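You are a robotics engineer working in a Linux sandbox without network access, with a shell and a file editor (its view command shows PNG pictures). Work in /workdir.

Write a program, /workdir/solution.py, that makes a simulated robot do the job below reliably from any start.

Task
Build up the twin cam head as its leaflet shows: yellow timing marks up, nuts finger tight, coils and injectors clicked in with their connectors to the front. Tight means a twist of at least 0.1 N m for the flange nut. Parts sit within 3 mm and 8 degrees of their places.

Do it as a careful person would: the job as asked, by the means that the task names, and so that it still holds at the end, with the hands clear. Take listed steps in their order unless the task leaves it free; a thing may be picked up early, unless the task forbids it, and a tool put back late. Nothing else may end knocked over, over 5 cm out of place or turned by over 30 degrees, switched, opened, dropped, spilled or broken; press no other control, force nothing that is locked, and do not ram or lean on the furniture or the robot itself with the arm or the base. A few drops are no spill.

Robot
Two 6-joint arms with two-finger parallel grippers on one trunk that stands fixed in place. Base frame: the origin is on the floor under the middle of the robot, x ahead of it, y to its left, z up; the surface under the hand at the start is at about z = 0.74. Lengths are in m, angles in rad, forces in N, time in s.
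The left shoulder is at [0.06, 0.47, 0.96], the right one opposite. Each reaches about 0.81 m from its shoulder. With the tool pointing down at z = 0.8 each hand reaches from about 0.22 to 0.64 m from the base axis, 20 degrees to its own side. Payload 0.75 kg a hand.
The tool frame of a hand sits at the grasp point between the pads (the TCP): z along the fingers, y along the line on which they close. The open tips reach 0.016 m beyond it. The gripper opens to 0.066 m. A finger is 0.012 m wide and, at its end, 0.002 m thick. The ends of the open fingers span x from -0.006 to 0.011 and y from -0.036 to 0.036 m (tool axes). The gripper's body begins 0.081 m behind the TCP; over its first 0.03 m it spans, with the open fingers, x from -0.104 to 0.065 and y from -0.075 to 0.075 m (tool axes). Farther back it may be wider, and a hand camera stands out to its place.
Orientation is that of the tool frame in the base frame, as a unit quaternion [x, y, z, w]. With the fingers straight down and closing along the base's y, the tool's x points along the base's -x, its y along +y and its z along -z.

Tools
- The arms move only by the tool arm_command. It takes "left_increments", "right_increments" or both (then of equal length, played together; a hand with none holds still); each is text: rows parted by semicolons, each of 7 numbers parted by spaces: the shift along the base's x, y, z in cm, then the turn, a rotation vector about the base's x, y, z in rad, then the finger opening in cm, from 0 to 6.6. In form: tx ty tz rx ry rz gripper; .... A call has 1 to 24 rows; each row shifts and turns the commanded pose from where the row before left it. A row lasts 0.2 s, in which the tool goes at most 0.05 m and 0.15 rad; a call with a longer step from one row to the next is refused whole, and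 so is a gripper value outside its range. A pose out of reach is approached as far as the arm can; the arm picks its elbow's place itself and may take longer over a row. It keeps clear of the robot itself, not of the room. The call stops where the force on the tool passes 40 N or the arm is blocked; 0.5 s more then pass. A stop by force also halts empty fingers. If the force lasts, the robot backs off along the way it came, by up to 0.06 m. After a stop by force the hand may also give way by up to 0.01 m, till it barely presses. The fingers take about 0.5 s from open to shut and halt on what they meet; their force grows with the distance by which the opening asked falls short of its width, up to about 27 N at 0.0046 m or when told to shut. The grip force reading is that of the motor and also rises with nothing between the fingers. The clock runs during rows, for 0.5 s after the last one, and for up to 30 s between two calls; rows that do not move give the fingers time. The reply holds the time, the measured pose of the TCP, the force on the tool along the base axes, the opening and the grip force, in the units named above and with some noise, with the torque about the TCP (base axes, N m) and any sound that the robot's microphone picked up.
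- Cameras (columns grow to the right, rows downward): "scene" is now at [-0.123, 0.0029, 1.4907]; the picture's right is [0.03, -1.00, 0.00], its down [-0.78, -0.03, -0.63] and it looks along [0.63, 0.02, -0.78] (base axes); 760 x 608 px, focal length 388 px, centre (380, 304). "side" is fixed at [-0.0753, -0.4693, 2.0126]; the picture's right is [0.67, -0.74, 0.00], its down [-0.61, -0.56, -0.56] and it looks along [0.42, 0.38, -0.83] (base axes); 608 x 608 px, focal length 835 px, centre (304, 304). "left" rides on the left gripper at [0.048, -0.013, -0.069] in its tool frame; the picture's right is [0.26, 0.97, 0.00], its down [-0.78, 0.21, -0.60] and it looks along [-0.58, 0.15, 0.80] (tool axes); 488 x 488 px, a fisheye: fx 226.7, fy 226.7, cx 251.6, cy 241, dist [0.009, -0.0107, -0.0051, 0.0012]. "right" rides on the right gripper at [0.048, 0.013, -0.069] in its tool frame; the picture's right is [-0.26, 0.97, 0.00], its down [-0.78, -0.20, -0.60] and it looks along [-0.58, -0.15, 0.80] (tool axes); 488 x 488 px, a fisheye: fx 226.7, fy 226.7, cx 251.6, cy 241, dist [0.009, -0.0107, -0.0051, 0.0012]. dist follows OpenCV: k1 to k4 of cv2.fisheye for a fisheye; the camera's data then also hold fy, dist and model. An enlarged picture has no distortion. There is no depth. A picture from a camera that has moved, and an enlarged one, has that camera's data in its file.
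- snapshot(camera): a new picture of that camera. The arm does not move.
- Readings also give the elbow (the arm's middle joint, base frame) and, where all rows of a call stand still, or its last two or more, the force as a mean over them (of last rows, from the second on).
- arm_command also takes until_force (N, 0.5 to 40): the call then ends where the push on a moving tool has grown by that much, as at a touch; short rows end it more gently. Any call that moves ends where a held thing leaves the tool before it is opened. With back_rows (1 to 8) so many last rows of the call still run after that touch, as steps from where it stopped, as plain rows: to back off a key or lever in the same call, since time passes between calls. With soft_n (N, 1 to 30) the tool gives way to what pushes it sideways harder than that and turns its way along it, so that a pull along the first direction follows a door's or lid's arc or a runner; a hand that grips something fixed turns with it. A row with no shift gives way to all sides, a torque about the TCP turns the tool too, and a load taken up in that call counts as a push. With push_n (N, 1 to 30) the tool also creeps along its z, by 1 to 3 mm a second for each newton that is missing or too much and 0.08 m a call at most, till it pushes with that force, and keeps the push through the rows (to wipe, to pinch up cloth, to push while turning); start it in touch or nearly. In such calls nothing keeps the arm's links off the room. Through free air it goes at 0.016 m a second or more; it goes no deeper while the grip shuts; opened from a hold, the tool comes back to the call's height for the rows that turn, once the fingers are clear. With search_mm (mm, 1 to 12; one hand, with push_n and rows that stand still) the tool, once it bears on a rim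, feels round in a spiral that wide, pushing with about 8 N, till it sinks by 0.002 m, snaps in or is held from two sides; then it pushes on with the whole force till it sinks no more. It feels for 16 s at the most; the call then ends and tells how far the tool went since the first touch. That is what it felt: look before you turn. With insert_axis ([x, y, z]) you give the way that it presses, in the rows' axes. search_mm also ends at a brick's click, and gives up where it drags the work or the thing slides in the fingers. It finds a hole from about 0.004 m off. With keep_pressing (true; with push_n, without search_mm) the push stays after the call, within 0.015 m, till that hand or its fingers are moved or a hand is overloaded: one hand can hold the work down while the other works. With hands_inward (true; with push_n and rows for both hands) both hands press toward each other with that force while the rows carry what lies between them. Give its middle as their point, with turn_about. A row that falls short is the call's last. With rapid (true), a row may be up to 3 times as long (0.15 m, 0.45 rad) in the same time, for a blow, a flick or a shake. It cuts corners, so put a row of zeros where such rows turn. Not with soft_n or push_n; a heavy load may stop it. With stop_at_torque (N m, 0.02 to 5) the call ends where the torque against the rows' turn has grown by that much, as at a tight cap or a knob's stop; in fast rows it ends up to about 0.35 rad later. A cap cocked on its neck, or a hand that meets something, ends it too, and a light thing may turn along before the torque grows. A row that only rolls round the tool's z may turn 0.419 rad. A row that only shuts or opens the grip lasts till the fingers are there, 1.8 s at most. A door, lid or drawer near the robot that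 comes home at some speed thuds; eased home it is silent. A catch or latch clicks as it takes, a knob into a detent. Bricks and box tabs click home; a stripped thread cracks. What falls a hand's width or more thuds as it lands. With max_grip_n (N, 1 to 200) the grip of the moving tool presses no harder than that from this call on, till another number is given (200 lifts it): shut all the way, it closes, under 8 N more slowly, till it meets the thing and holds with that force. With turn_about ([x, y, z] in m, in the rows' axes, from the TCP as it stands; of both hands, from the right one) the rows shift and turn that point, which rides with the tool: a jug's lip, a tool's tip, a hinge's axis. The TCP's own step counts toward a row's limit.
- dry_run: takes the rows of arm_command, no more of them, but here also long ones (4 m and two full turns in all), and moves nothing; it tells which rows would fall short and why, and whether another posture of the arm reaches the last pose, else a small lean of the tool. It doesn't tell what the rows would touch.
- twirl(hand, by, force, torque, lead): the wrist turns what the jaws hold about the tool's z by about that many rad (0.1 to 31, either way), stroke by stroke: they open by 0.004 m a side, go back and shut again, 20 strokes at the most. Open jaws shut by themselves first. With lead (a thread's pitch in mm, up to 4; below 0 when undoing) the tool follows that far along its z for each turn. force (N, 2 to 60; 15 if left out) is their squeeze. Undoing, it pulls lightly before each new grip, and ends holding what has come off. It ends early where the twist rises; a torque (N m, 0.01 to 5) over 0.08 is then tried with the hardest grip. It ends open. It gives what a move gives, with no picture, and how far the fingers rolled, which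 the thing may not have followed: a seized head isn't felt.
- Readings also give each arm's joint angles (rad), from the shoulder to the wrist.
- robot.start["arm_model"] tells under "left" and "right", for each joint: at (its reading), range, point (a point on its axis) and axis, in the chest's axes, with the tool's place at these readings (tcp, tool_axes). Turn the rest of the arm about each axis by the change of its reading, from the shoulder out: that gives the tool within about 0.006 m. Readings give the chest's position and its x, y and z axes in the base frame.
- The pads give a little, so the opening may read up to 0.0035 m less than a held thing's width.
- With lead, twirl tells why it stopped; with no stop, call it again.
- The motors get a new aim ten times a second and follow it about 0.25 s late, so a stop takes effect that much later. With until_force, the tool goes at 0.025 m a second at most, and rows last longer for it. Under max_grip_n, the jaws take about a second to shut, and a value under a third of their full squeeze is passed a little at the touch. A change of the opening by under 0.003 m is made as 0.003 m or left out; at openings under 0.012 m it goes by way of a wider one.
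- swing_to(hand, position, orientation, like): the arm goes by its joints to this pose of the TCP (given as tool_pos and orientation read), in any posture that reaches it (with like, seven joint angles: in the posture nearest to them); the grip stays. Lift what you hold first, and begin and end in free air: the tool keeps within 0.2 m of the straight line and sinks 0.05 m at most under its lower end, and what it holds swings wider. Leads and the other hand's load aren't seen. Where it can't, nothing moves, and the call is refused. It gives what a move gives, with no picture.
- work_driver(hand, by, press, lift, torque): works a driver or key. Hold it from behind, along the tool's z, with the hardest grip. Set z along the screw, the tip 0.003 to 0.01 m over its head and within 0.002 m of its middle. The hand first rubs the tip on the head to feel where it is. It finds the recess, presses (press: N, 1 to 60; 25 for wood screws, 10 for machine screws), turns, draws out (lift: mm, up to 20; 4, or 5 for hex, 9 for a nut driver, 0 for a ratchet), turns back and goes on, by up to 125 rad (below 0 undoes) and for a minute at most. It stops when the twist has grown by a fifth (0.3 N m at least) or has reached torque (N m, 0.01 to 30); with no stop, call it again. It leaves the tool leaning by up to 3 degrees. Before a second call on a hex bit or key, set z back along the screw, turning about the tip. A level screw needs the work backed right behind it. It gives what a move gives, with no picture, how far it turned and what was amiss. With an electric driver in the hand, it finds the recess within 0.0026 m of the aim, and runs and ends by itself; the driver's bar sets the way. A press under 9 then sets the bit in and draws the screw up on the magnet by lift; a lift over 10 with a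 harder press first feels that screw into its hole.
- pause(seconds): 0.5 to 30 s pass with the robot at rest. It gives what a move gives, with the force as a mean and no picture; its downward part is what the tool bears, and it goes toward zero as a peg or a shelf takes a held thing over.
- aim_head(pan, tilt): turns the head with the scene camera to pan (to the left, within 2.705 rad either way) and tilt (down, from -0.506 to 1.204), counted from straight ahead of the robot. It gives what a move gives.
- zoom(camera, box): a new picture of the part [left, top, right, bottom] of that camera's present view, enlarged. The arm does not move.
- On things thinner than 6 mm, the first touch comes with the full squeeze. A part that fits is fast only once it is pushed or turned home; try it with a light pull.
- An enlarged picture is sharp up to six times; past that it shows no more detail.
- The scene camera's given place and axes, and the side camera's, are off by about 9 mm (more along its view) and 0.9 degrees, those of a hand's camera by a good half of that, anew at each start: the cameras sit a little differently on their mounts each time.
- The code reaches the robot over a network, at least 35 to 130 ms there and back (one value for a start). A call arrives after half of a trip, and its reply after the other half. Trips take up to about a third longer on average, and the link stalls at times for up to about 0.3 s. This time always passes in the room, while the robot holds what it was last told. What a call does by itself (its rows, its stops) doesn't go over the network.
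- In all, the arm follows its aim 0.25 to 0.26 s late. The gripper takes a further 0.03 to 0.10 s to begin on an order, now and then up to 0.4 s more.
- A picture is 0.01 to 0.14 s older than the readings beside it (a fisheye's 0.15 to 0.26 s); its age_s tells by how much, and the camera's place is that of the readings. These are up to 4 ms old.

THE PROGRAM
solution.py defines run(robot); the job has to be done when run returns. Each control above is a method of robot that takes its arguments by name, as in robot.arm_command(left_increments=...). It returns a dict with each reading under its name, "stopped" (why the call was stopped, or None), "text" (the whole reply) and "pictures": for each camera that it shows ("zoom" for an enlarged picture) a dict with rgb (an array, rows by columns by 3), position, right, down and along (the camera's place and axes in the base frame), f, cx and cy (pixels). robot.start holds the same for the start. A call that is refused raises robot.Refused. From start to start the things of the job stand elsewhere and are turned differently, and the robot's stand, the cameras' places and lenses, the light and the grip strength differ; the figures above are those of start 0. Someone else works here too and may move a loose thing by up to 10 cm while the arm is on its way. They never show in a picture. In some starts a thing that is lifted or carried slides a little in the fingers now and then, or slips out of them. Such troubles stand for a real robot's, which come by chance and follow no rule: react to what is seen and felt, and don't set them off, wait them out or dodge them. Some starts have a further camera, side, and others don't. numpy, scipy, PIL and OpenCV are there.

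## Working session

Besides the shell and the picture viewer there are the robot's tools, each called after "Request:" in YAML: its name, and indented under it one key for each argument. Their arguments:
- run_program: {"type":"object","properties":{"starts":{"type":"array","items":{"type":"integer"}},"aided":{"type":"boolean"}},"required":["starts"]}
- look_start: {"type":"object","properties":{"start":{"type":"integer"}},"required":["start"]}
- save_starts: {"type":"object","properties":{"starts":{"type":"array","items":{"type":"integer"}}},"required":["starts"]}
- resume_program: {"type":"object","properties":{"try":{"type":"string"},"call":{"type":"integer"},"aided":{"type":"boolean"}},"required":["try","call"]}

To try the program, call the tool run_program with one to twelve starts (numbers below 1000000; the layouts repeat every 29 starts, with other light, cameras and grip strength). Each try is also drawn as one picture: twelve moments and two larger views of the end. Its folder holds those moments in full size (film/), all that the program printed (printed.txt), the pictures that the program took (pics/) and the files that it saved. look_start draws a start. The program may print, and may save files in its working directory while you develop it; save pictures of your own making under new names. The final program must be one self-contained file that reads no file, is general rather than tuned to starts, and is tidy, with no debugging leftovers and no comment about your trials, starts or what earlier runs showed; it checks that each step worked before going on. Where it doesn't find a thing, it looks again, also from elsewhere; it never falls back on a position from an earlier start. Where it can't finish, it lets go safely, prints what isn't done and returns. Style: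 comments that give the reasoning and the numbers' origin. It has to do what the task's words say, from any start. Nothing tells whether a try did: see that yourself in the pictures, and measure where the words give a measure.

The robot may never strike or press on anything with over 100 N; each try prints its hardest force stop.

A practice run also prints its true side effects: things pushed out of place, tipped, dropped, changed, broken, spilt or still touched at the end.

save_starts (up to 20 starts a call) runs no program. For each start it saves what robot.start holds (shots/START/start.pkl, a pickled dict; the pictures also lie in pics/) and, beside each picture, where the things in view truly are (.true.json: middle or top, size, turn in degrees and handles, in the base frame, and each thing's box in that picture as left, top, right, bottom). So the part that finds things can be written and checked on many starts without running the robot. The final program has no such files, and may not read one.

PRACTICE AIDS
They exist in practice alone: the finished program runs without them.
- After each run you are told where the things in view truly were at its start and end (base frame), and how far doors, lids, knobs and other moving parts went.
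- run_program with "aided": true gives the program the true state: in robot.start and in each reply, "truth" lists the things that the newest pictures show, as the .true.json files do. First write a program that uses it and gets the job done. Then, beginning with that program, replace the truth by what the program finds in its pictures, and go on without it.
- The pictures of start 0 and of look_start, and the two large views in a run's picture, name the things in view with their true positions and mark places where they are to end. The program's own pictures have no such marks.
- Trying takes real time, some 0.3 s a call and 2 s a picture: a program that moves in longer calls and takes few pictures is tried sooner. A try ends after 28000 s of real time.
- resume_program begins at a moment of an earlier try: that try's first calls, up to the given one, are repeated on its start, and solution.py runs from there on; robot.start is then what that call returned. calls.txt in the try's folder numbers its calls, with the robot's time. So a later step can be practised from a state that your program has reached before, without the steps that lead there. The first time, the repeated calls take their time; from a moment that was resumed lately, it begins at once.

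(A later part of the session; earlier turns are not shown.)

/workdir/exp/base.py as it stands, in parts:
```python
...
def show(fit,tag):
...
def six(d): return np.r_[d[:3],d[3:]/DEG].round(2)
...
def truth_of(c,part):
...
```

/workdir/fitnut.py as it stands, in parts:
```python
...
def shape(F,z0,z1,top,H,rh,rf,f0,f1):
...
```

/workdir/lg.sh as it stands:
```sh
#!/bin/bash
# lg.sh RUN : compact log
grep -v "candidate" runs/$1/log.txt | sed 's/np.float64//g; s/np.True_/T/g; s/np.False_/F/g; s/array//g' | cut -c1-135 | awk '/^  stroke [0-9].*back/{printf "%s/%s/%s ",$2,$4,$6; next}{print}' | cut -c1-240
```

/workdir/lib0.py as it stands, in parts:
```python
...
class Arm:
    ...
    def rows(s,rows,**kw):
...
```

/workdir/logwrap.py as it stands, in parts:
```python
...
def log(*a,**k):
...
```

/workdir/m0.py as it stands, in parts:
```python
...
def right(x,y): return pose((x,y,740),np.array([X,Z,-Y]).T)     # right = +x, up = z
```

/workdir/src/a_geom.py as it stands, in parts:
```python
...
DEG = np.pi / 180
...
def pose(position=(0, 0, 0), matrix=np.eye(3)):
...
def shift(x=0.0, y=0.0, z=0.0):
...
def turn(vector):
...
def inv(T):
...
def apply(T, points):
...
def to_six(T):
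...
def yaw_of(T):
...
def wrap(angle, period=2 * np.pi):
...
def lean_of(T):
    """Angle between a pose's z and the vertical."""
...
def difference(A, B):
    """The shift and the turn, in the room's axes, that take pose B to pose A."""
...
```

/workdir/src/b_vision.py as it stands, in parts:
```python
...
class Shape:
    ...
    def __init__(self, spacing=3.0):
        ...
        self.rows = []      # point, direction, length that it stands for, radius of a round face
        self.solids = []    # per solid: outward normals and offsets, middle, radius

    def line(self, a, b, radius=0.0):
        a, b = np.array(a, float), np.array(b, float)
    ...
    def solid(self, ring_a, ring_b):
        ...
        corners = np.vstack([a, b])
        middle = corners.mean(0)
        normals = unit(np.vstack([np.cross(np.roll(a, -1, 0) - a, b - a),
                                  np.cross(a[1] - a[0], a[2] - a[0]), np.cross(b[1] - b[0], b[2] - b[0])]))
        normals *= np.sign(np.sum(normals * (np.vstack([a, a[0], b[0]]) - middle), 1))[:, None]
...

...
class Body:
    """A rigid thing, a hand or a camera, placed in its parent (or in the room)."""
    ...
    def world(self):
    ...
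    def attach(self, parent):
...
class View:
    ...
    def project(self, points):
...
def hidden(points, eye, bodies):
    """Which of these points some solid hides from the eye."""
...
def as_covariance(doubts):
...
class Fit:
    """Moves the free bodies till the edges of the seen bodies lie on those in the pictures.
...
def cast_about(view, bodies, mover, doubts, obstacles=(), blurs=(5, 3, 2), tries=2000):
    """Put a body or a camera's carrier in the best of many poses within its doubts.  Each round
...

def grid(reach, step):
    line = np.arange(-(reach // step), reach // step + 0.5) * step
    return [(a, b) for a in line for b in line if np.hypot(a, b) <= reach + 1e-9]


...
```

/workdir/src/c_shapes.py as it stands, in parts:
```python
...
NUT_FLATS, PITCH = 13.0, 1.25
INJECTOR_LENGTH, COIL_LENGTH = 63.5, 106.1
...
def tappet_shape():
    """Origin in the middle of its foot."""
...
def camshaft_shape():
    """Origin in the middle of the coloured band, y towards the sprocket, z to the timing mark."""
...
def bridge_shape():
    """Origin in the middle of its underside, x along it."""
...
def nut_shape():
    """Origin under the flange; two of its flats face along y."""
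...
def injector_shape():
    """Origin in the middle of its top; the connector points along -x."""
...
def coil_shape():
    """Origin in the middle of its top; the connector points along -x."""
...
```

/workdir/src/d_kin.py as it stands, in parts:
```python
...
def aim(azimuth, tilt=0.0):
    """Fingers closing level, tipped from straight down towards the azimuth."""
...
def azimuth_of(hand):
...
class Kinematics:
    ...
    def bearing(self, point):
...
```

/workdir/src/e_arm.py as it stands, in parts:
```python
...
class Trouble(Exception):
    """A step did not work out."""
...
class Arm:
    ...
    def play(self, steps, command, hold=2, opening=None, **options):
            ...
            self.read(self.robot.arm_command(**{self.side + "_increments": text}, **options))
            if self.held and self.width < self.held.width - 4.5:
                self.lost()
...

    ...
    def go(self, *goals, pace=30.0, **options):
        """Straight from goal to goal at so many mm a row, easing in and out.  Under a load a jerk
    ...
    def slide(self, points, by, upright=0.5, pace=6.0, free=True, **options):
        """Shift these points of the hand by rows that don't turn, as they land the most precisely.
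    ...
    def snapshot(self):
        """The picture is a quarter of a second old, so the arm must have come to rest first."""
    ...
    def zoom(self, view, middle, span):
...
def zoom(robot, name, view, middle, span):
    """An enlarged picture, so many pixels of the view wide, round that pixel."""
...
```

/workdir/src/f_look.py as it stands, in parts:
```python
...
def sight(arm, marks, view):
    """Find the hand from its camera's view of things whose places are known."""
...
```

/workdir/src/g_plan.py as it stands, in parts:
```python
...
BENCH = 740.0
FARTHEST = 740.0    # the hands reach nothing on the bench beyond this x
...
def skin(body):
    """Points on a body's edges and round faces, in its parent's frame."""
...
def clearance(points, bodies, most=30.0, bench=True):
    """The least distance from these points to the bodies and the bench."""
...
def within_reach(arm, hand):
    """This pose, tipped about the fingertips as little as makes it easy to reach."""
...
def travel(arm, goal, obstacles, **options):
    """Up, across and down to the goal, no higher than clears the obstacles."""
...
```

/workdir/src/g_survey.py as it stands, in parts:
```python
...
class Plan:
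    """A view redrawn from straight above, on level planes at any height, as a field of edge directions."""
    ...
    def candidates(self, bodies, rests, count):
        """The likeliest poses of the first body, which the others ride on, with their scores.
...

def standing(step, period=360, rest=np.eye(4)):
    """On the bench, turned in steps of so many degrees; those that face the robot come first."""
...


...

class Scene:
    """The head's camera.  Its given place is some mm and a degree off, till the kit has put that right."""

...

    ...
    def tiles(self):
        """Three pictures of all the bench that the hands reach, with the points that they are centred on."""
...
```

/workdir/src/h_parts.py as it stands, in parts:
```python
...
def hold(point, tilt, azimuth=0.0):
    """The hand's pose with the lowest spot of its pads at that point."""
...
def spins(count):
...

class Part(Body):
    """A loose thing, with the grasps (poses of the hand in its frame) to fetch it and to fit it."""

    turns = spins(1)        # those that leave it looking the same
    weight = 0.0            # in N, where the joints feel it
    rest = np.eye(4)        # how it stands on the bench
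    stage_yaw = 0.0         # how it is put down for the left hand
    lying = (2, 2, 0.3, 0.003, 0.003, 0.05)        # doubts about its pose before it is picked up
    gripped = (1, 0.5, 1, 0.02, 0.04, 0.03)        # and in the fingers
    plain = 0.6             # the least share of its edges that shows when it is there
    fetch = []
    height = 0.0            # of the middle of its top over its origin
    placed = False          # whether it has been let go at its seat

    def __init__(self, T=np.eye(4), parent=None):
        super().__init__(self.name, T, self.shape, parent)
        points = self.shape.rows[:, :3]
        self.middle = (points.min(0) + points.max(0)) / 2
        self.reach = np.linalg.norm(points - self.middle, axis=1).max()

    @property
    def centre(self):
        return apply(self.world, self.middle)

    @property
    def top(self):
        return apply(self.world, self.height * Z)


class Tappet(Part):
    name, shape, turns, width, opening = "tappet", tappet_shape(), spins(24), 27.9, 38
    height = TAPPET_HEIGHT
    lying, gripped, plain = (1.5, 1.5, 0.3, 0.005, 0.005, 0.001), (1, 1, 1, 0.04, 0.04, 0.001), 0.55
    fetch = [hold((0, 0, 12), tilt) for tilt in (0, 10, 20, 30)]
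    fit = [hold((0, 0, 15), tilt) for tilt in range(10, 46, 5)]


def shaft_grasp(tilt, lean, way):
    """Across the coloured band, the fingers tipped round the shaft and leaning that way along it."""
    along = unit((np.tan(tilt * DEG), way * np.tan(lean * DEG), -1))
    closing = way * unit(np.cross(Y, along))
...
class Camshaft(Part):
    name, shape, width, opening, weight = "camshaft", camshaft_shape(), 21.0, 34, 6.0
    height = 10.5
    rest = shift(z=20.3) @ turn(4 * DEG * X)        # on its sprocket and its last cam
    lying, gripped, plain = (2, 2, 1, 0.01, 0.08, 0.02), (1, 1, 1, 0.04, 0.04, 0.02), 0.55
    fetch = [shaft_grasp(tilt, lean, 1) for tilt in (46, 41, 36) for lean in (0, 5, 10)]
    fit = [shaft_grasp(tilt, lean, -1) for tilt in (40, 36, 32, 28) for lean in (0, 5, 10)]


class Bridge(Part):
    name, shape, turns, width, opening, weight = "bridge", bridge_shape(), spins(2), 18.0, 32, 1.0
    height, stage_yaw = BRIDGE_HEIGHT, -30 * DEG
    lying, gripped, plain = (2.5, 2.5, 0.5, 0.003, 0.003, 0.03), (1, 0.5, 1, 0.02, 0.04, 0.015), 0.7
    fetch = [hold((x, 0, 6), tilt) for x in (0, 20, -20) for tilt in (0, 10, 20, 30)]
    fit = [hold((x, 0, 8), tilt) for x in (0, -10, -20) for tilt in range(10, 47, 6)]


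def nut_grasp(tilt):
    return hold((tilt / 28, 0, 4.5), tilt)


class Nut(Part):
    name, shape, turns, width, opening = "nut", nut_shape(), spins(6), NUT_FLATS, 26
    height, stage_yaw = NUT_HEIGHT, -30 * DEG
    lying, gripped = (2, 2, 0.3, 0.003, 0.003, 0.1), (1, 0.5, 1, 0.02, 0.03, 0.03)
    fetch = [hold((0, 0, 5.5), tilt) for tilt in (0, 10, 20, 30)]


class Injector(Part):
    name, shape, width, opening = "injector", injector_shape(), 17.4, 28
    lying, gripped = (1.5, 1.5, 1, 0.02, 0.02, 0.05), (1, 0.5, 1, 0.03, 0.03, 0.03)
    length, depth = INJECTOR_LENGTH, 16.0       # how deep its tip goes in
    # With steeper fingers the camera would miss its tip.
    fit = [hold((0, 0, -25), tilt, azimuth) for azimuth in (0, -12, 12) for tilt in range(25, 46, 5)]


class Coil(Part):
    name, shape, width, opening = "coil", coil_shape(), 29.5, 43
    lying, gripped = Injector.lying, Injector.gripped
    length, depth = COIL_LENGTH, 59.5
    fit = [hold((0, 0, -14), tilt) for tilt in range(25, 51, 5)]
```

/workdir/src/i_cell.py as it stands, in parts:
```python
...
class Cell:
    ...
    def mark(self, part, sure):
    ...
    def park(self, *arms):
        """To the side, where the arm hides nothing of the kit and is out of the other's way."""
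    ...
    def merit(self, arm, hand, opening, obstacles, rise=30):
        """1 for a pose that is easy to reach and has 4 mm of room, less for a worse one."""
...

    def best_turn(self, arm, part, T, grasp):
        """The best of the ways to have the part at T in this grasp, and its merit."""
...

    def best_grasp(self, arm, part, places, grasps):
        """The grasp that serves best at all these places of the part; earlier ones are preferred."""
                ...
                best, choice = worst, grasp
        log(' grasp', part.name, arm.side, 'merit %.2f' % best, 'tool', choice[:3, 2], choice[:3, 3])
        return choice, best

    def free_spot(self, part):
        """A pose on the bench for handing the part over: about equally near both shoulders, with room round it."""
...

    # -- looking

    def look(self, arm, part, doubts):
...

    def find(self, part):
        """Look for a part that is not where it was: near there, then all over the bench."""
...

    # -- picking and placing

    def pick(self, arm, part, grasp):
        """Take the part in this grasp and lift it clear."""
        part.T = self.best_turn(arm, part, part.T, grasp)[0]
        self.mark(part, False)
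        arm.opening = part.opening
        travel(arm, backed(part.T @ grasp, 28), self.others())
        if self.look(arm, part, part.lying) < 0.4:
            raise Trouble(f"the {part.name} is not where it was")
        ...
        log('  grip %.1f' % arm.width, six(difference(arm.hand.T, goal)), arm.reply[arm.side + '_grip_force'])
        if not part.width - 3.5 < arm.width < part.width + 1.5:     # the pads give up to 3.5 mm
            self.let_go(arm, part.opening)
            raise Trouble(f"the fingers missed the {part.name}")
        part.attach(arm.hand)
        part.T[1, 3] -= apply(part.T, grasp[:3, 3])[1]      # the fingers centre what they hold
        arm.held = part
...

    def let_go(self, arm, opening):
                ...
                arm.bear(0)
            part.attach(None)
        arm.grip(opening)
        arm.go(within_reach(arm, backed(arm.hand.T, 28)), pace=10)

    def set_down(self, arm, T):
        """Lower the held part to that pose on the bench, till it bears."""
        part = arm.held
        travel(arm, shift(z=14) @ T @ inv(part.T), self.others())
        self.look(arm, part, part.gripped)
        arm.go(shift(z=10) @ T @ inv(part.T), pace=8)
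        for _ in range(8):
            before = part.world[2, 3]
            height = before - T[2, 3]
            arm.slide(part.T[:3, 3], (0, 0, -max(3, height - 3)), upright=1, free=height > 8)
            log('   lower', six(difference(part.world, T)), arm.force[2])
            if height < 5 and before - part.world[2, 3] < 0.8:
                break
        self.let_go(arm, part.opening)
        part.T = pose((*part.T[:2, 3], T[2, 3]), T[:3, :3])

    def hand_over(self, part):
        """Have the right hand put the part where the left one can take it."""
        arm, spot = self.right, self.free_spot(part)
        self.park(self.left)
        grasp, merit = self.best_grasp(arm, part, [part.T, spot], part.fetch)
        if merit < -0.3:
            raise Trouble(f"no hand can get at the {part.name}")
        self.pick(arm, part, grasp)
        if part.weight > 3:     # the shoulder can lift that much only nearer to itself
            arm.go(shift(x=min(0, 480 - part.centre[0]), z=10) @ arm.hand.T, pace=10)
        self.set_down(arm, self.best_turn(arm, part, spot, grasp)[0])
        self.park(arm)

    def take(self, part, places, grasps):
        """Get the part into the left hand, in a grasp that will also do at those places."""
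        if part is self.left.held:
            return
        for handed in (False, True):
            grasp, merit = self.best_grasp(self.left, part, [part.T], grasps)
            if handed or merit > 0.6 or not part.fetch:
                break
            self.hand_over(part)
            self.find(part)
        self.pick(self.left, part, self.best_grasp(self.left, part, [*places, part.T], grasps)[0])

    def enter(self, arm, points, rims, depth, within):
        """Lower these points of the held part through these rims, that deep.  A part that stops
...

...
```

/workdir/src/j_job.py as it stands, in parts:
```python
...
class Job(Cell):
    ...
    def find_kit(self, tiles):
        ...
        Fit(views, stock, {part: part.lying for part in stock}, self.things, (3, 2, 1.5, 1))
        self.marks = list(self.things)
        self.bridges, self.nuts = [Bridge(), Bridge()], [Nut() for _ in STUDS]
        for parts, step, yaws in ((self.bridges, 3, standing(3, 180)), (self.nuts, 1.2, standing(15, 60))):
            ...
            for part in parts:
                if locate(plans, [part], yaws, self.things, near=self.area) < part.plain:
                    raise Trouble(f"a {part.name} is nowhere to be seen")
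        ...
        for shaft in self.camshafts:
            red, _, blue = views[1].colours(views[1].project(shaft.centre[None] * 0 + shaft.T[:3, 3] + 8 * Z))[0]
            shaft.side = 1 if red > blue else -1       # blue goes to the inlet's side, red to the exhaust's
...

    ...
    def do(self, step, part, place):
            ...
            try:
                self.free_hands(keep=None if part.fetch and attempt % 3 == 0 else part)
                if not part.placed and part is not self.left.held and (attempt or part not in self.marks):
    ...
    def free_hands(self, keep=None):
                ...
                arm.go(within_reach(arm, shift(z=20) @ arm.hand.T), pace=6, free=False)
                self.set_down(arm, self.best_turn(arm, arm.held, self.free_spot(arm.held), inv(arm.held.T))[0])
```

```bash
cd /workdir && ./lg.sh 050_start35 | grep -v guess | tail -12 | cut -c1-170; python3 calls.py 050_start35 948 954 | cut -c1-400
```

```text
   lower [ 1.58  0.65  0.03  0.07 -0.58  0.18] 0.7
  [v111]  spot camshaft 0.82 [ 1.05  0.76 -0.02  0.1   1.05  0.12]
  [v112]  spot camshaft 0.87 [-0.23  0.05  0.09 -0.07  1.4  -0.09]
 grasp camshaft right merit 0.86 tool [ 0.72  0.   -0.69] [ 5.04  2.   -4.86]
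  [v113]  look camshaft marks 0.93 part 0.75 0.75 [ 0.75  0.55 -0.29 -0.17  0.47  0.09] hand [ 0.05 -0.04 -0.01 -0.01  0.05  0.02]
  at [ 0.21  0.26 -0.14  0.08  0.07 -0.26]
  grip 20.3 [ 0.1   0.02 -0.17 -0.01  0.1  -0.32] 32.9
  lifted [-1.66  0.17 18.4  -0.7   7.83  0.17] [-5.  -2.8 -9.1] t 1239.0 call 948
  [v114]  look camshaft marks 0.78 part 0.70 0.70 [-0.06 -0.14  0.07 -0.06  1.68 -0.18] hand [ 0.09  0.04 -0.05 -0.    0.05  0.03]
   STOPPED stopped in row 20 (right hand): the force on the tool passed its limit at 40 N (the readings are from after the stop); the c
TROUBLE the right arm was stopped on its way ('v115', ([ 594., -126.,  869.]), [(([ 586., -115.,  862.]), 31, -89.0), (([332.,  10., 76
== checkpoint fell958 call 958
948 r 7 cmd [ 4.02 -7.72 29.77] pos [ 677.7 -168.9  801.2] F [-5.0, -2.8, -9.1] q [ 0.56  1.09  0.8  -0.6   0.74 -0.75] w 20.3   
949 r 6 cmd [-1.27 -3.18 29.44] pos [ 678.4 -172.8  824.5] F [-1.9, -0.9, -10.6] q [ 0.56  1.1   0.67 -0.49  0.9  -0.88] w 20.3   
952 r 24 cmd [-157.63   98.61   77.65] pos [ 589.1 -119.9  871.1] F [-9.0, -6.6, -4.1] q [ 0.67  1.15  0.31 -0.27  1.49 -0.94] w 20.3  stopped in row 20 (right hand): the force on the tool passed its limit at 40 N (the readings are from after the stop); the commanded pose is now the measured one 
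954 r 3 cmd [ -3.5   -0.7  -12.87] pos [ 587.9 -120.3  858.5] F [3.1, 1.4, -2.9] q [ 0.67  1.15  0.35 -0.27  1.47 -0.93] w 20.3   
```

```bash
cd /workdir && cp -r src old/src_050 && grep -h "FOUND" runs/046_start*/log.txt | cut -c1-80 | head -20; cat sub.py; cat replay.py | head -50; grep -n "LOST" runs/046_start*/log.txt | cut -c1-120; grep -c "" runs/046_start6/log.txt; grep "checkpoint\|=====" runs/046_start6/log.txt | tail -8 | cut -c1-100;  grep "checkpoint\|=====" runs/046_start8/log.txt | tail -12 | cut -c1-100
```

```text
  FOUND bridge [680.62  13.38 740.     0.    -0.    -0.46]
  FOUND nut [355.33  86.17 740.    -0.    -0.   -23.24]
  FOUND bridge [ 439.61 -234.55  740.      0.      0.     63.15]
  FOUND nut [391.77 -69.8  740.    -0.    -0.   -31.44]
  FOUND tappet [596.55 471.98 740.     0.    -0.    -7.5 ]
  FOUND tappet [537.79 368.04 740.     0.    -0.     3.49]
  FOUND tappet [537.75 367.81 740.     0.    -0.    -7.45]
  FOUND tappet [539.71 473.95 740.     0.    -0.    -7.48]
  FOUND bridge [329.32  16.31 740.     0.    -0.   -27.62]
  FOUND nut [ 545.   -332.92  740.     -0.     -0.    -26.52]
def sub(f,a,b):
    s=open(f).read(); assert s.count(a)==1,(f,a,s.count(a)); open(f,'w').write(s.replace(a,b))
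def between(f,a,b,new):
    s=open(f).read(); i=s.index(a); j=s.index(b,i) if b else len(s); open(f,'w').write(s[:i]+new+s[j:])
"""Replays a try's recorded replies."""
import pickle,cv2,numpy as np,os
class Replay:
    def __init__(s,run,n=0):
        s.dir=f'/workdir/runs/{run}'; s.L={d['n']:d for d in pickle.load(open(s.dir+'/log.pkl','rb'))[1:]}; s.first=min(s.L)-1; s.n=n
        fs=sorted((f for f in os.listdir(s.dir+'/pics') if f.endswith('png') and not f.startswith('000_')),key=lambda f:int(f.split('_')[0])); ks=[n for n in sorted(s.L) if s.L[n]['pictures']]; s.F=dict(zip(ks[::-1],fs[::-1]))
        s.start={'truth':1}; s.Refused=Exception; s.strict=True
    def __getattr__(s,name):
        if name.startswith('_'): raise AttributeError(name)
        def call(**kw):
            s.n+=1; d=dict(s.L[s.n]); assert d['call']==name,(s.n,d['call'],name)
            if s.strict and name=='arm_command': assert all(len(d['kw'].get(k,''))//12==len(v)//12 for k,v in kw.items() if k.endswith('ments')),(s.n,kw,d['kw'])
            d['pictures']={k:dict(p,rgb=cv2.imread(f'{s.dir}/pics/{s.F[s.n]}')[...,::-1].copy()) for k,p in d['pictures'].items()}
            return d
        return call
runs/046_start14/log.txt:760:   LOST nut [677.71 223.94 900.42  -0.05  -0.89 -21.12] stopped in row 4 (left hand): the h
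runs/046_start2/log.txt:758:   LOST injector [479.89 185.84 824.65   5.41   4.08   0.98] None None t 2374.8
runs/046_start5/log.txt:1594:   LOST coil [594.24  87.03 916.75  -0.02   0.74   2.4 ] stopped in row 8 (left hand): the 
runs/046_start6/log.txt:125:   LOST tappet [594.62 468.99 882.32  -0.17  -0.48 -16.51] stopped in row 6 (left hand): the
runs/046_start6/log.txt:177:   LOST tappet [535.08 366.08 767.76  -0.35   0.17  29.27] stopped in row 8 (left hand): the
runs/046_start6/log.txt:192:   LOST tappet [538.73 365.43 766.     0.36  -0.59 -56.51] stopped in row 7 (left hand): the
runs/046_start6/log.txt:241:   LOST tappet [536.83 471.46 764.65  -0.16   0.11  -0.97] stopped in row 6 (left hand): the
runs/046_start6/log.txt:302:   LOST camshaft [ 690.19 -197.01  803.78    0.18    5.85   -0.8 ] stopped in row 7 (right h
runs/046_start7/log.txt:1390:   LOST coil [587.96  88.77 918.45   0.01  -0.12   2.78] stopped in row 7 (left hand): the 
runs/046_start8/log.txt:276:   LOST camshaft [341.21   1.12 770.     4.35  -1.07  -0.54] stopped in row 4 (left hand): t
343
===== fit_tappet (-45, 62) attempt 1 t 481.6 call 309
== checkpoint s07 call 341
===== fit_camshaft -1 attempt 0 t 529.8 call 341
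== checkpoint s08 call 392
===== fit_camshaft 1 attempt 0 t 626.0 call 392
===== fit_camshaft 1 attempt 1 t 648.7 call 404
===== fit_camshaft 1 attempt 2 t 654.1 call 411
===== fit_camshaft 1 attempt 3 t 654.1 call 417
===== fit_tappet (-45, -26) attempt 0 t 318.9 call 200
== checkpoint s05 call 233
===== fit_tappet (-45, 26) attempt 0 t 369.9 call 233
== checkpoint s06 call 259
===== fit_tappet (-45, 62) attempt 0 t 412.8 call 259
== checkpoint s07 call 293
===== fit_camshaft -1 attempt 0 t 466.1 call 293
== checkpoint s08 call 342
===== fit_camshaft 1 attempt 0 t 563.8 call 342
===== fit_camshaft 1 attempt 1 t 692.3 call 405
===== fit_camshaft 1 attempt 2 t 715.2 call 414
===== fit_camshaft 1 attempt 3 t 720.5 call 421
```

```bash
cd /workdir && cat > tmp/ed1.py <<'E'
import sys; sys.path.insert(0,'/workdir')
from sub import sub, between
B='src/b_vision.py'; H='src/h_parts.py'; S='src/g_survey.py'; C='src/i_cell.py'; J='src/j_job.py'; A='src/e_arm.py'
sub(B,"""        self.solids = []    # per solid: outward normals and offsets, middle, radius
""","""        self.solids = []    # per solid: outward normals and offsets, middle, radius
        self.corners = []   # of all the solids
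""")
sub(B,"""        middle = corners.mean(0)
        normals =""","""        middle = corners.mean(0)
        self.corners.extend(corners)
        normals =""")
between(B,"\n\ndef grid(reach",None,"")

# ---- parts
between(H,"class Part(Body):","class Tappet",'''class Part(Body):
    """A loose thing, with the grasps (poses of the hand in its frame) to fetch it and to fit it."""

    turns = spins(1)        # those that leave it looking the same
    weight = 0.0            # in N, where the joints feel it
    height = 0.0            # of the middle of its top over its origin
    pitch = 0.0             # by which its y rises when it lies on the bench
    stage_yaw = 0.0         # how it is put down for the left hand
    lying = (2, 2, 0.3, 0.003, 0.003, 0.05)        # doubts about its pose before it is picked up
    gripped = (1, 0.5, 1, 0.02, 0.04, 0.03)        # and in the fingers
    plain = 0.6             # the least share of its edges that shows when it is there
    fetch = []
    # For when it has fallen: the turns that lay it down, its rolls about its length that look much alike,
    # the leans (in degrees) at which it may be let go, and the height at which it is then gripped.
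    falls, rolls, leans, waist = [], spins(1), (0,), 0.0
    socket = None           # its place in the stand, if it can't stand on the bench
    placed = False          # whether it has been let go at its seat
    fallen = False          # whether it has dropped or toppled since it was last seen
    askew = False           # whether it rests on something else than the flat bench

    def __init__(self, T=np.eye(4), parent=None):
        super().__init__(self.name, T, self.shape, parent)
        points = self.shape.rows[:, :3]
        self.middle = (points.min(0) + points.max(0)) / 2
        self.reach = np.linalg.norm(points - self.middle, axis=1).max()
        self.home = self.world      # where it was last picked up

    @property
    def centre(self):
        return apply(self.world, self.middle)

    @property
    def top(self):
        return apply(self.world, self.height * Z)

    def on_bench(self, T, spot=(0, 0)):
        """Turned like T, with its middle over that spot and its lowest corner on the bench."""
        T = shift(*spot, 0) @ shift(*-apply(T, self.middle)) @ T
        return shift(z=BENCH - apply(T, self.shape.corners)[:, 2].min()) @ T

    def keel(self, grasp):
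        """The frame, in its own, whose y is the axis about which this grasp can right it."""
        return turn(azimuth_of(grasp) * Z)

    def righting_grasps(self):
        """Fingers closing level across its waist, at any tilt."""
        up = self.T[2, :3]
        frames = spins(12) if abs(up[2]) > 0.9 else [turn(np.arctan2(up[1], up[0]) * Z) @ S for S in spins(2)]
        return [frame @ pose(self.waist * Z, aim(0, tilt * DEG)) @ shift(z=3) for frame in frames for tilt in range(-176, 180, 6)]


''')
sub(H,"""    fetch = [hold((0, 0, 12), tilt) for tilt in (0, 10, 20, 30)]
""","""    falls, rolls, leans, waist = [turn(90 * DEG * X)], [np.eye(4), flip(12)], (0, 10, 20, 90, -90), 12.0
    fetch = [hold((0, 0, 12), tilt) for tilt in (0, 10, 20, 30)]
""")
sub(H,"""class Part(Body):""",'''def flip(z):
    """End for end, about that height."""
    return shift(z=2 * z) @ turn(np.pi * Y)


class Part(Body):''')
sub(H,"""    rest = shift(z=20.3) @ turn(4 * DEG * X)        # on its sprocket and its last cam
""","""    pitch = 4 * DEG         # it lies on its sprocket and its last cam
    rolls, leans = [turn(angle * DEG * Y) for angle in range(0, 360, 20)], range(-120, 121, 10)
""")
sub(H,"""for tilt in (40, 36, 32, 28) for lean in (0, 5, 10)]
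""","""for tilt in (40, 36, 32, 28) for lean in (0, 5, 10)]

    def keel(self, grasp):
        return np.eye(4)

    def righting_grasps(self):
        return [turn(tilt * DEG * Y) @ shaft_grasp(0, lean, way) for tilt in range(0, 360, 6) for lean in (0, 15) for way in (-1, 1)]
""")
sub(H,"""for x in (0, -10, -20) for tilt in range(10, 47, 6)]
""","""for x in (0, -10, -20) for tilt in range(10, 47, 6)]
    rolls = [shift(z=9) @ turn(k * 90 * DEG * X) @ shift(z=-9) for k in range(4)]
    leans = (0, 35, -35, 90, -90, 125, -125, 180)       # its section is square: from 35 degrees it drops back

    def keel(self, grasp):
        return turn(90 * DEG * Z)

    def righting_grasps(self):
        return [roll @ S @ hold((0, 0, 7), tilt) for roll in self.rolls for S in self.turns for tilt in (0, 15, 30)]
""")
sub(H,"""    fetch = [hold((0, 0, 5.5), tilt) for tilt in (0, 10, 20, 30)]
""","""    falls, rolls, leans, waist = [turn(100 * DEG * X), flip(0)], spins(1), (0, 10, 20, 30, 100, -100), 7.0
    fetch = [hold((0, 0, 5.5), tilt) for tilt in (0, 10, 20, 30)]
""")
sub(H,"""    # With steeper fingers""","""    falls, rolls, leans, waist = [turn(90 * DEG * X)], [S @ F for S in spins(4) for F in (np.eye(4), flip(-30))], (0, 90, -90), -43.0
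    # With steeper fingers""")
sub(H,"""    length, depth = COIL_LENGTH, 59.5
""","""    length, depth = COIL_LENGTH, 59.5
    falls, rolls, leans, waist = [turn(88 * DEG * X)], spins(4), (0, 88, -88), -58.0
""")
sub(H,'name, shape, turns, width, opening = "tappet", tappet_shape(), spins(24), 27.9, 38','name, shape, turns, widths, opening = "tappet", tappet_shape(), spins(24), (27.9,), 38')
sub(H,'name, shape, width, opening, weight = "camshaft", camshaft_shape(), 21.0, 34, 6.0','name, shape, widths, opening, weight = "camshaft", camshaft_shape(), (21,), 34, 6.0')
sub(H,'name, shape, turns, width, opening, weight = "bridge", bridge_shape(), spins(2), 18.0, 32, 1.0','name, shape, turns, widths, opening, weight = "bridge", bridge_shape(), spins(2), (18,), 32, 1.0')
sub(H,'name, shape, turns, width, opening = "nut", nut_shape(), spins(6), NUT_FLATS, 26','name, shape, turns, widths, opening = "nut", nut_shape(), spins(6), (NUT_FLATS, 15), 26')
sub(H,'name, shape, width, opening = "injector", injector_shape(), 17.4, 28','name, shape, widths, opening = "injector", injector_shape(), (17.4,), 28')
sub(H,'name, shape, width, opening = "coil", coil_shape(), 29.5, 43','name, shape, widths, opening = "coil", coil_shape(), (21, 29.5), 43')
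sub(A,"self.width < self.held.width - 4.5","self.width < min(self.held.widths) - 4.5")
sub(A,"""        part.attach(None)
        log('   LOST', part.name, six(to_six(part.T)), self.reply["stopped"], self.reply.get("heard"), 't', self.reply['t'])
""","""        part.attach(None)
        log('   LOST', part.name, six(to_six(part.T)), self.reply["stopped"], self.reply.get("heard"), 't', self.reply['t'])
        if not part.placed:
            part.T, part.fallen = part.home, True
""")
sub(C,"if not part.width - 3.5 < arm.width < part.width + 1.5:","if not min(part.widths) - 3.5 < arm.width < max(part.widths) + 1.5:")
sub(C,"""        part.attach(arm.hand)
        part.T[1, 3]""","""        part.home = part.T
        part.attach(arm.hand)
        part.T[1, 3]""")
E
python3 tmp/ed1.py && sed -n 1,20p src/h_parts.py
```

```text
# ---------------------------------------------------------------- the loose parts

def hold(point, tilt, azimuth=0.0):
    """The hand's pose with the lowest spot of its pads at that point."""
    return pose(point, aim(azimuth * DEG, tilt * DEG)) @ shift(x=-4 * np.clip(tilt / 25, -1, 1))


def spins(count):
    return [turn(2 * np.pi * k / count * Z) for k in range(count)]


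def flip(z):
    """End for end, about that height."""
    return shift(z=2 * z) @ turn(np.pi * Y)


class Part(Body):
    """A loose thing, with the grasps (poses of the hand in its frame) to fetch it and to fit it."""
```

```bash
cd /workdir && cat > tmp/ed2.py <<'E'
import sys; sys.path.insert(0,'/workdir')
from sub import sub, between
B='src/b_vision.py'; H='src/h_parts.py'; S='src/g_survey.py'; C='src/i_cell.py'; J='src/j_job.py'; A='src/e_arm.py'
sub(H,"(0, 10, 20, 90, -90)","(0, 10, 20, 90)")
sub(H,"range(-120, 121, 10)","range(0, 121, 10)")
sub(H,"(0, 35, -35, 90, -90, 125, -125, 180)      ","(0, 35, 90, 125, 180)      ")
sub(H,"(0, 10, 20, 30, 100, -100)","(0, 10, 20, 30, 100)")
sub(H,"(0, 90, -90), -43.0","(0, 90), -43.0")
sub(H,"(0, 88, -88), -58.0","(0, 88), -58.0")

between(S,"def standing(","class Scene:",'''def standing(step, period=360, rest=shift(z=BENCH)):
    """A pose on the bench, turned in steps of so many degrees; those that face the robot come first."""
    return [turn(angle * DEG * Z) @ rest for angle in sorted(np.arange(-period / 2, period / 2, step), key=abs)]


def level_doubts(T, across, round, up=0.01, tilt=0.0):
    """The doubts, in its own axes, of a thing at T that mainly slides and turns on the bench."""
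    axes, tilt = block_diag(T[:3, :3], T[:3, :3]), max(tilt, 0.002 * up)
    return axes.T @ as_covariance([across, across, up, tilt, tilt, round]) @ axes


def proposals(plans, bodies, rests, others, count, area=None):
    """The likeliest poses of the first body, which the others ride on.  One that would lie in a low fixture
    is drawn along the line of sight till it lies on it.  Places inside or behind the other things, out of
    the hands' reach or outside the area (a point and a distance) are passed over."""
    first, eye, found = bodies[0], plans[0].view.camera.world[:3, 3], []
    fixtures = [b for b in others if not hasattr(b, "widths")] if area else []
    for _, first.T in sorted((c for plan in plans for c in plan.candidates(bodies, rests, 40)), key=lambda c: -c[0]):
        for _ in range(15):
            points = skin(first)
            middle, clear = points.mean(0), clearance(points, fixtures, 0, bench=False) > -1.5
            if clear:
                break
            first.T = shift(*(eye - middle) * 2 / (eye - middle)[2]) @ first.T
        if (clear and middle[0] < FARTHEST and (not area or np.linalg.norm((middle - area[0])[:2]) < area[1])
                and all(np.linalg.norm(middle - p) > 6 for p, _ in found) and not hidden(middle[None], eye, others)[0]):
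            found.append((middle, first.T))
            if len(found) == count:
                break
    return [T for _, T in found]


def try_pose(views, bodies, T, others, up=0.01, tilt=0.0):
    """Fit the first body, from that pose, to the views.  Returns how well the bodies show, and its pose."""
    bodies[0].T = T
    quality = Fit(views, bodies, {bodies[0]: level_doubts(T, 3, 0.1, up, tilt)}, others, (4, 2.5, 1.5, 1, 1)).quality()
    return quality, bodies[0].T


def best_of(trials):
    return max(trials, key=lambda trial: trial[0], default=(0.0, np.eye(4)))


def locate(plans, bodies, rests, others, count=5, up=0.01, area=None):
    """Put the first body, which the others ride on, where the plans' views show them best, and tell how well."""
    views = [plan.view for plan in plans]
    quality, bodies[0].T = best_of([try_pose(views, bodies, T, others, up) for T in proposals(plans, bodies, rests, others, count, area)])
    return quality


def recognise(views, part, guesses, others):
    """Put a part that may have fallen at the best of the poses near these guesses, and tell how well it shows.
    Each of its rolls gets a chance, and it is taken to lie askew only where that shows clearly better."""
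    trials = []
    for guess in guesses:
        best = (0.0, guess, False)
        for _ in range(2):
            best = best_of([best] + [(*try_pose(views, [part], best[1] @ roll, others), best[2]) for roll in part.rolls])
            part.T = best[1]
            view = min(views, key=lambda view: np.linalg.norm(view.project(part.centre) - view.size / 2))
            cast_about(view, [part], part, level_doubts(part.T, 3, 0.06, 0.5, 0.12), others, blurs=(6, 4, 2))
            quality, T = try_pose(views, [part], part.T, others, 4, 0.1)
            best = best_of([best, (quality - 0.07, T, True)])
        log('   guess', part.name, '%.2f' % best[0], best[2], apply(best[1], part.middle), 'lean %.0f' % (lean_of(best[1]) / DEG))
        trials.append(best)
        if best[0] > 0.8:
            break
    quality, part.T, part.askew = best_of(trials)
    return quality


''')
sub(J,"self.things, near=self.area)","self.things, area=self.area)")
sub(J,"""        self.marks = list(self.things)
""","""        for part in self.injectors + self.coils:
            part.socket = part.T[:3, 3]
        self.marks = list(self.things)
""")
sub(J,"views[1].project(shaft.centre[None] * 0 + shaft.T[:3, 3] + 8 * Z))[0]","views[1].project(shaft.T[:3, 3] + 8 * Z))")

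between(C,"    def free_spot(","    # -- looking",'''    def free_spot(self, arm, part):
        """A spot on the bench with room for the part: from the right hand about equally near both shoulders,
        from the left hand near its own, where it tilts the farthest either way."""
        middle = np.array((340, 0) if arm is self.right else (390, 340))
        spots = sorted(itertools.product(range(-60, 81, 20), range(-80, 81, 20)), key=np.linalg.norm)
        points, others = skin(Body("", part.on_bench(turn(part.stage_yaw * Z)), part.shape)), self.others(part)
        return max(middle + spots, key=lambda spot: clearance(points + (*spot, 0), others, 45, bench=False))

    def resting(self, arm, part, grasp, spot):
        """How to put down a part in this grasp: as nearly upright as the hand can, or else on its side with its top
        away from the arm, whence it is the easiest to right.  Returns the degrees still amiss, and the pose."""
        keel, options = part.keel(grasp), []
        for lean, sign, off in itertools.product(part.leans, (1, -1), range(-180, 180, 20)):
            if part.falls and lean > 45:
                yaw, amiss = arm.kinematics.bearing(np.r_[spot, 0]) + np.pi * (sign < 0), abs(off)
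            else:
                yaw, amiss = part.stage_yaw + yaw_of(keel), abs(wrap(off, 360 / len(part.turns)))
            T = part.on_bench(turn((yaw + off * DEG) * Z) @ turn(part.pitch * X) @ turn(sign * lean * DEG * Y) @ inv(keel), spot)
            if lean == 0 and part.socket is not None:
                T = pose(part.socket + 6 * Z, T[:3, :3])
            if (lean or sign > 0) and (T @ grasp)[2, 2] < -0.5:
                options.append((lean + 0.3 * amiss, T))
        best = (np.inf, None)
        for amiss, T in sorted(options, key=lambda option: option[0]):
            if amiss < best[0] and (merit := self.merit_at(arm, part, T, grasp)) > 0.05:
                best = min(best, (amiss + 30 * (1 - merit), T), key=lambda option: option[0])
        return best

    def righting_move(self, part):
        """The arm and the grasp that get a part the farthest towards where the left hand can take it."""
        best = (np.inf, None, None)
        grasps = [grasp for grasp in part.righting_grasps() if (part.T @ grasp)[2, 2] < -0.55]
        for arm in (self.left, self.right):
            spot = self.free_spot(arm, part)
            for grasp in grasps:
                if (merit := self.merit_at(arm, part, part.T, grasp)) > 0.05:
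                    amiss = self.resting(arm, part, grasp, spot)[0] + 30 * (1 - merit)
                    best = min(best, (amiss, arm, grasp), key=lambda option: option[0])
        if best[1] is None:
            raise Trouble(f"no hand can get at the {part.name}")
        log(' righting', part.name, best[1].side, '%.0f' % best[0], 'tool', (part.T @ best[2])[:3, 2], 'lean %.0f' % (lean_of(part.T) / DEG))
        return best[1:]

''')
between(C,"    def best_turn(","    def best_grasp(",'''    def merit_at(self, arm, part, T, grasp):
        near = [b for b in self.others(part) if np.linalg.norm(b.T[:3, 3] - T[:3, 3]) < 330]
        return self.merit(arm, T @ grasp, part.opening - 3, near + [Body("", T, part.shape)])

    def best_turn(self, arm, part, T, grasp):
        """The best of the ways to have the part at T in this grasp, and its merit."""
        merits = [self.merit_at(arm, part, T @ S, grasp) for S in part.turns]
        return T @ part.turns[np.argmax(merits)], max(merits)

''')
between(C,"    def find(self, part):","    # -- picking and placing",'''    def views_round(self, point, reach):
        """Pictures of the place where a thing was last seen, then of all the bench, then of that place from
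        a hand, which sees behind what hides it from the scene camera; each with its middle and its reach."""
        yield [(self.scene.view(point, reach), point, reach)]
        yield [(view, middle, 330) for view, middle in self.scene.tiles()]
        arm = self.left if point[1] > 0 else self.right
        if not arm.held:
            over = pose((*point[:2], BENCH), aim(arm.kinematics.bearing(point), 25 * DEG)) @ shift(z=-240)
            travel(arm, within_reach(arm, over), self.others())
            wide = arm.snapshot()
            sight(arm, self.marks, wide)
            yield [(arm.zoom(wide, wide.project(point), 250), point, reach)]

    def find(self, part):
        """Make sure of a part's place, and search for it if it has fallen or is not where it was."""
        self.park(self.left, self.right)
        if not part.fallen and self.spot(part):
            return
        self.mark(part, False)
        believed, last, others = part.T, part.centre, self.others(part)
        step, period = min(15, 200 / part.reach), 360 / len(part.turns)
        rests = standing(step, period, part.on_bench(turn(part.pitch * X))) * (part.socket is None)
        rests += [T for fall in part.falls for T in standing(step, 360, part.on_bench(fall))]
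        for views in self.views_round(last, 130 + part.reach):
            plans = [Plan(view, middle, reach, min(3.0, part.reach / 9)) for view, middle, reach in views]
            guesses = [believed] + proposals(plans, [part], rests, others, 5, self.area)
            quality = recognise([plan.view for plan in plans], part, guesses, others)
            show(Fit([plan.view for plan in plans], [part], {}, others, (1,)), 'find_' + part.name)
            log('  FOUND' if quality > part.plain else '  not found', part.name, '%.2f' % quality, part.askew, part.centre, 'z', part.T[:3, 2], truth_of(self, part))
            if quality > part.plain:
                part.fallen = False
                return
        part.T, part.askew = believed, False
        raise Trouble(f"the {part.name} is nowhere to be seen")

''')
sub(C,"""        if self.look(arm, part, part.lying) < 0.4:""","""        if self.look(arm, part, (4, 4, 4, 0.08, 0.08, 0.08) if part.askew or lean_of(part.T) > 0.8 else part.lying) < 0.4:""")
sub(C,"""        part.T = self.best_turn(arm, part, part.T, grasp)[0]
        self.mark(part, False)""","""        self.mark(part, False)""")
between(C,"    def set_down(self","    def enter(self",'''    def set_down(self, arm, T):
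        """Lower the held part to that pose on the bench, till it bears."""
        part = arm.held
        travel(arm, shift(z=14) @ T @ inv(part.T), self.others())
        self.look(arm, part, part.gripped)
        arm.go(shift(z=10) @ T @ inv(part.T), pace=8)
        for _ in range(8):
            before = part.world[2, 3]
            height = before - T[2, 3]
            arm.slide(part.T[:3, 3], (0, 0, -np.clip(height - 3, 3, 6)), upright=1, free=False)
            log('   lower', six(difference(part.world, T)), arm.force[2])
            if before - part.world[2, 3] < 0.8:
                break
        if part.world[2, 3] - T[2, 3] > 5:
            raise Trouble(f"something is in the way of the {part.name}")

    def put_down(self, arm):
        """Put what the hand holds on the bench, or in its place in the stand, as nearly upright as it can."""
        part = arm.held
        if part.weight > 3:     # the shoulder can lift that much only nearer to itself
            arm.go(shift(x=min(0, 480 - part.centre[0]), z=10) @ arm.hand.T, pace=10)
        amiss, T = self.resting(arm, part, inv(part.T), self.free_spot(arm, part))
        if T is None:
            raise Trouble(f"there is no way to put the {part.name} down")
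        log(' put down', part.name, '%.0f' % amiss, T[:3, 3], 'lean %.0f' % (lean_of(T) / DEG), 'tool', (T @ inv(part.T))[:3, 2])
        if part.socket is not None and lean_of(T) < 0.1:        # the stand's holes are 16 mm deep
            self.put_in(arm, shift(z=10) @ T, -part.length * Z, 7, part.gripped)
            T = shift(z=-6) @ T
        else:
            self.set_down(arm, T)
            T = pose((*part.world[:2, 3], T[2, 3]), part.world[:3, :3])
        self.let_go(arm, part.opening)
        part.T, part.askew, part.fallen = T, False, lean_of(T) > 8 * DEG or part.socket is not None

    def take(self, part, places, grasps):
        """Get the part into the left hand, in a grasp that will also do at those places.  Where it can't, the
        right hand fetches the part, or a hand puts it down in a better way."""
        for moves in range(6):
            if part is self.left.held:
                return
            if self.best_grasp(self.left, part, [part.T], grasps)[1] > (0.1 if moves or not part.fetch else 0.6):
                arm, (grasp, _) = self.left, self.best_grasp(self.left, part, [*places, part.T], grasps)
                part.T = self.best_turn(arm, part, part.T, grasp)[0]
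                return self.pick(arm, part, grasp)
            spot = part.on_bench(turn(part.stage_yaw * Z) @ turn(part.pitch * X), self.free_spot(self.right, part))
            arm, (grasp, merit) = self.right, self.best_grasp(self.right, part, [part.T, spot], part.fetch)
            if merit > 0:
                part.T = self.best_turn(arm, part, part.T, grasp)[0]
            else:
                arm, grasp = self.righting_move(part)
            self.park(self.right if arm is self.left else self.left)
            self.pick(arm, part, grasp)
            self.put_down(arm)
            self.find(part)
        raise Trouble(f"no hand can get at the {part.name}")

''')
sub(C,"""        log(' grasp', part.name, arm.side, 'merit %.2f' % best, 'tool', choice[:3, 2], choice[:3, 3])
""","""        if grasps: log(' grasp', part.name, arm.side, 'merit %.2f' % best, 'tool', choice[:3, 2], choice[:3, 3])
""")
sub(J,"""                self.set_down(arm, self.best_turn(arm, arm.held, self.free_spot(arm.held), inv(arm.held.T))[0])""","""                self.put_down(arm)""")
sub(J,"self.free_hands(keep=None if part.fetch and attempt % 3 == 0 else part)","self.free_hands(keep=None if attempt % 3 == 0 else part)")
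E
python3 tmp/ed2.py && grep -n "\.rest\b\|\.width\b" src/i_cell.py src/j_job.py | grep -v "arm.width"
```

```text
(no output)
```

```bash
cd /workdir && for f in $(grep -l FOUND runs/046_start*/log.txt); do echo $f; grep -v "candidate\|guess" $f | grep -B7 "FOUND [nb]" | grep -E "=====|spot|TROUBLE|FOUND" | sed 's/np.float64//g; s/array//g' | cut -c1-130; done
```

```text
runs/046_start1/log.txt
  [v044]  spot bridge 0.89 [ 0.05  0.02 -0.    0.01 -0.02 -0.1 ]
TROUBLE the bridge is not where it was ('v046', ([ 557., -137.,  749.]), [(([ 460., -118.,  749.]), 0, -3.0), (([595.,  30., 859.]
===== fit_bridge 95 attempt 1 t 730.1 call 429
  [v047]  spot bridge 0.16 [13.13 -0.32  0.12 -0.02  0.01  1.9 ]
  FOUND bridge [680.62  13.38 740.     0.    -0.    -0.46]
runs/046_start12/log.txt
  [v055]  spot nut 0.67 [-2.33 -1.08 -0.02 -0.02  0.   -1.01]
TROUBLE the nut is not where it was ('v057', ([340.,  -8., 747.]), [(([357.,  76., 746.]), 0, -115.0), (([ 472., -282.,  746.]), 0
===== fit_nut (70, -95) attempt 1 t 871.8 call 525
  [v058]  spot nut 0.00 [ 0. -0.  0. -0.  0. -0.]
  FOUND nut [355.33  86.17 740.    -0.    -0.   -23.24]
runs/046_start13/log.txt
  [v037]  spot bridge 0.93 [-0.06 -0.1  -0.03  0.03  0.05  0.  ]
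TROUBLE the bridge is not where it was ('v039', ([ 456., -151.,  749.]), [(([ 444., -225.,  749.]), 0, -27.0), (([ 552., -147.,  7
===== fit_bridge -95 attempt 1 t 651.9 call 381
  [v040]  spot bridge 0.24 [ 4.23 -2.07  0.06 -0.03 -0.04  0.17]
  FOUND bridge [ 439.61 -234.55  740.      0.      0.     63.15]
runs/046_start2/log.txt
  [v063]  spot nut 0.74 [-0.93  0.6  -0.01 -0.01 -0.   -0.5 ]
TROUBLE the nut is not where it was ('v065', ([333.,  -7., 747.]), [(([384., -79., 746.]), 0, -62.0), (([ 411., -247.,  746.]), 0,
===== fit_nut (70, -95) attempt 1 t 920.4 call 538
  [v066]  spot nut 0.00 [ 0.  0.  0. -0. -0. -0.]
  FOUND nut [391.77 -69.8  740.    -0.    -0.   -31.44]
runs/046_start6/log.txt
runs/046_start9/log.txt
  [v049]  spot bridge 0.61 [-5.56 -3.32 -0.08 -0.01 -0.02  2.39]
  FOUND bridge [329.32  16.31 740.     0.    -0.   -27.62]
===== fit_nut (70, 95) attempt 0 t 1520.8 call 854
  [v085]  spot nut 0.60 [-0.55  0.23 -0.   -0.    0.01  0.36]
  FOUND nut [ 545.   -332.92  740.     -0.     -0.    -26.52]
```

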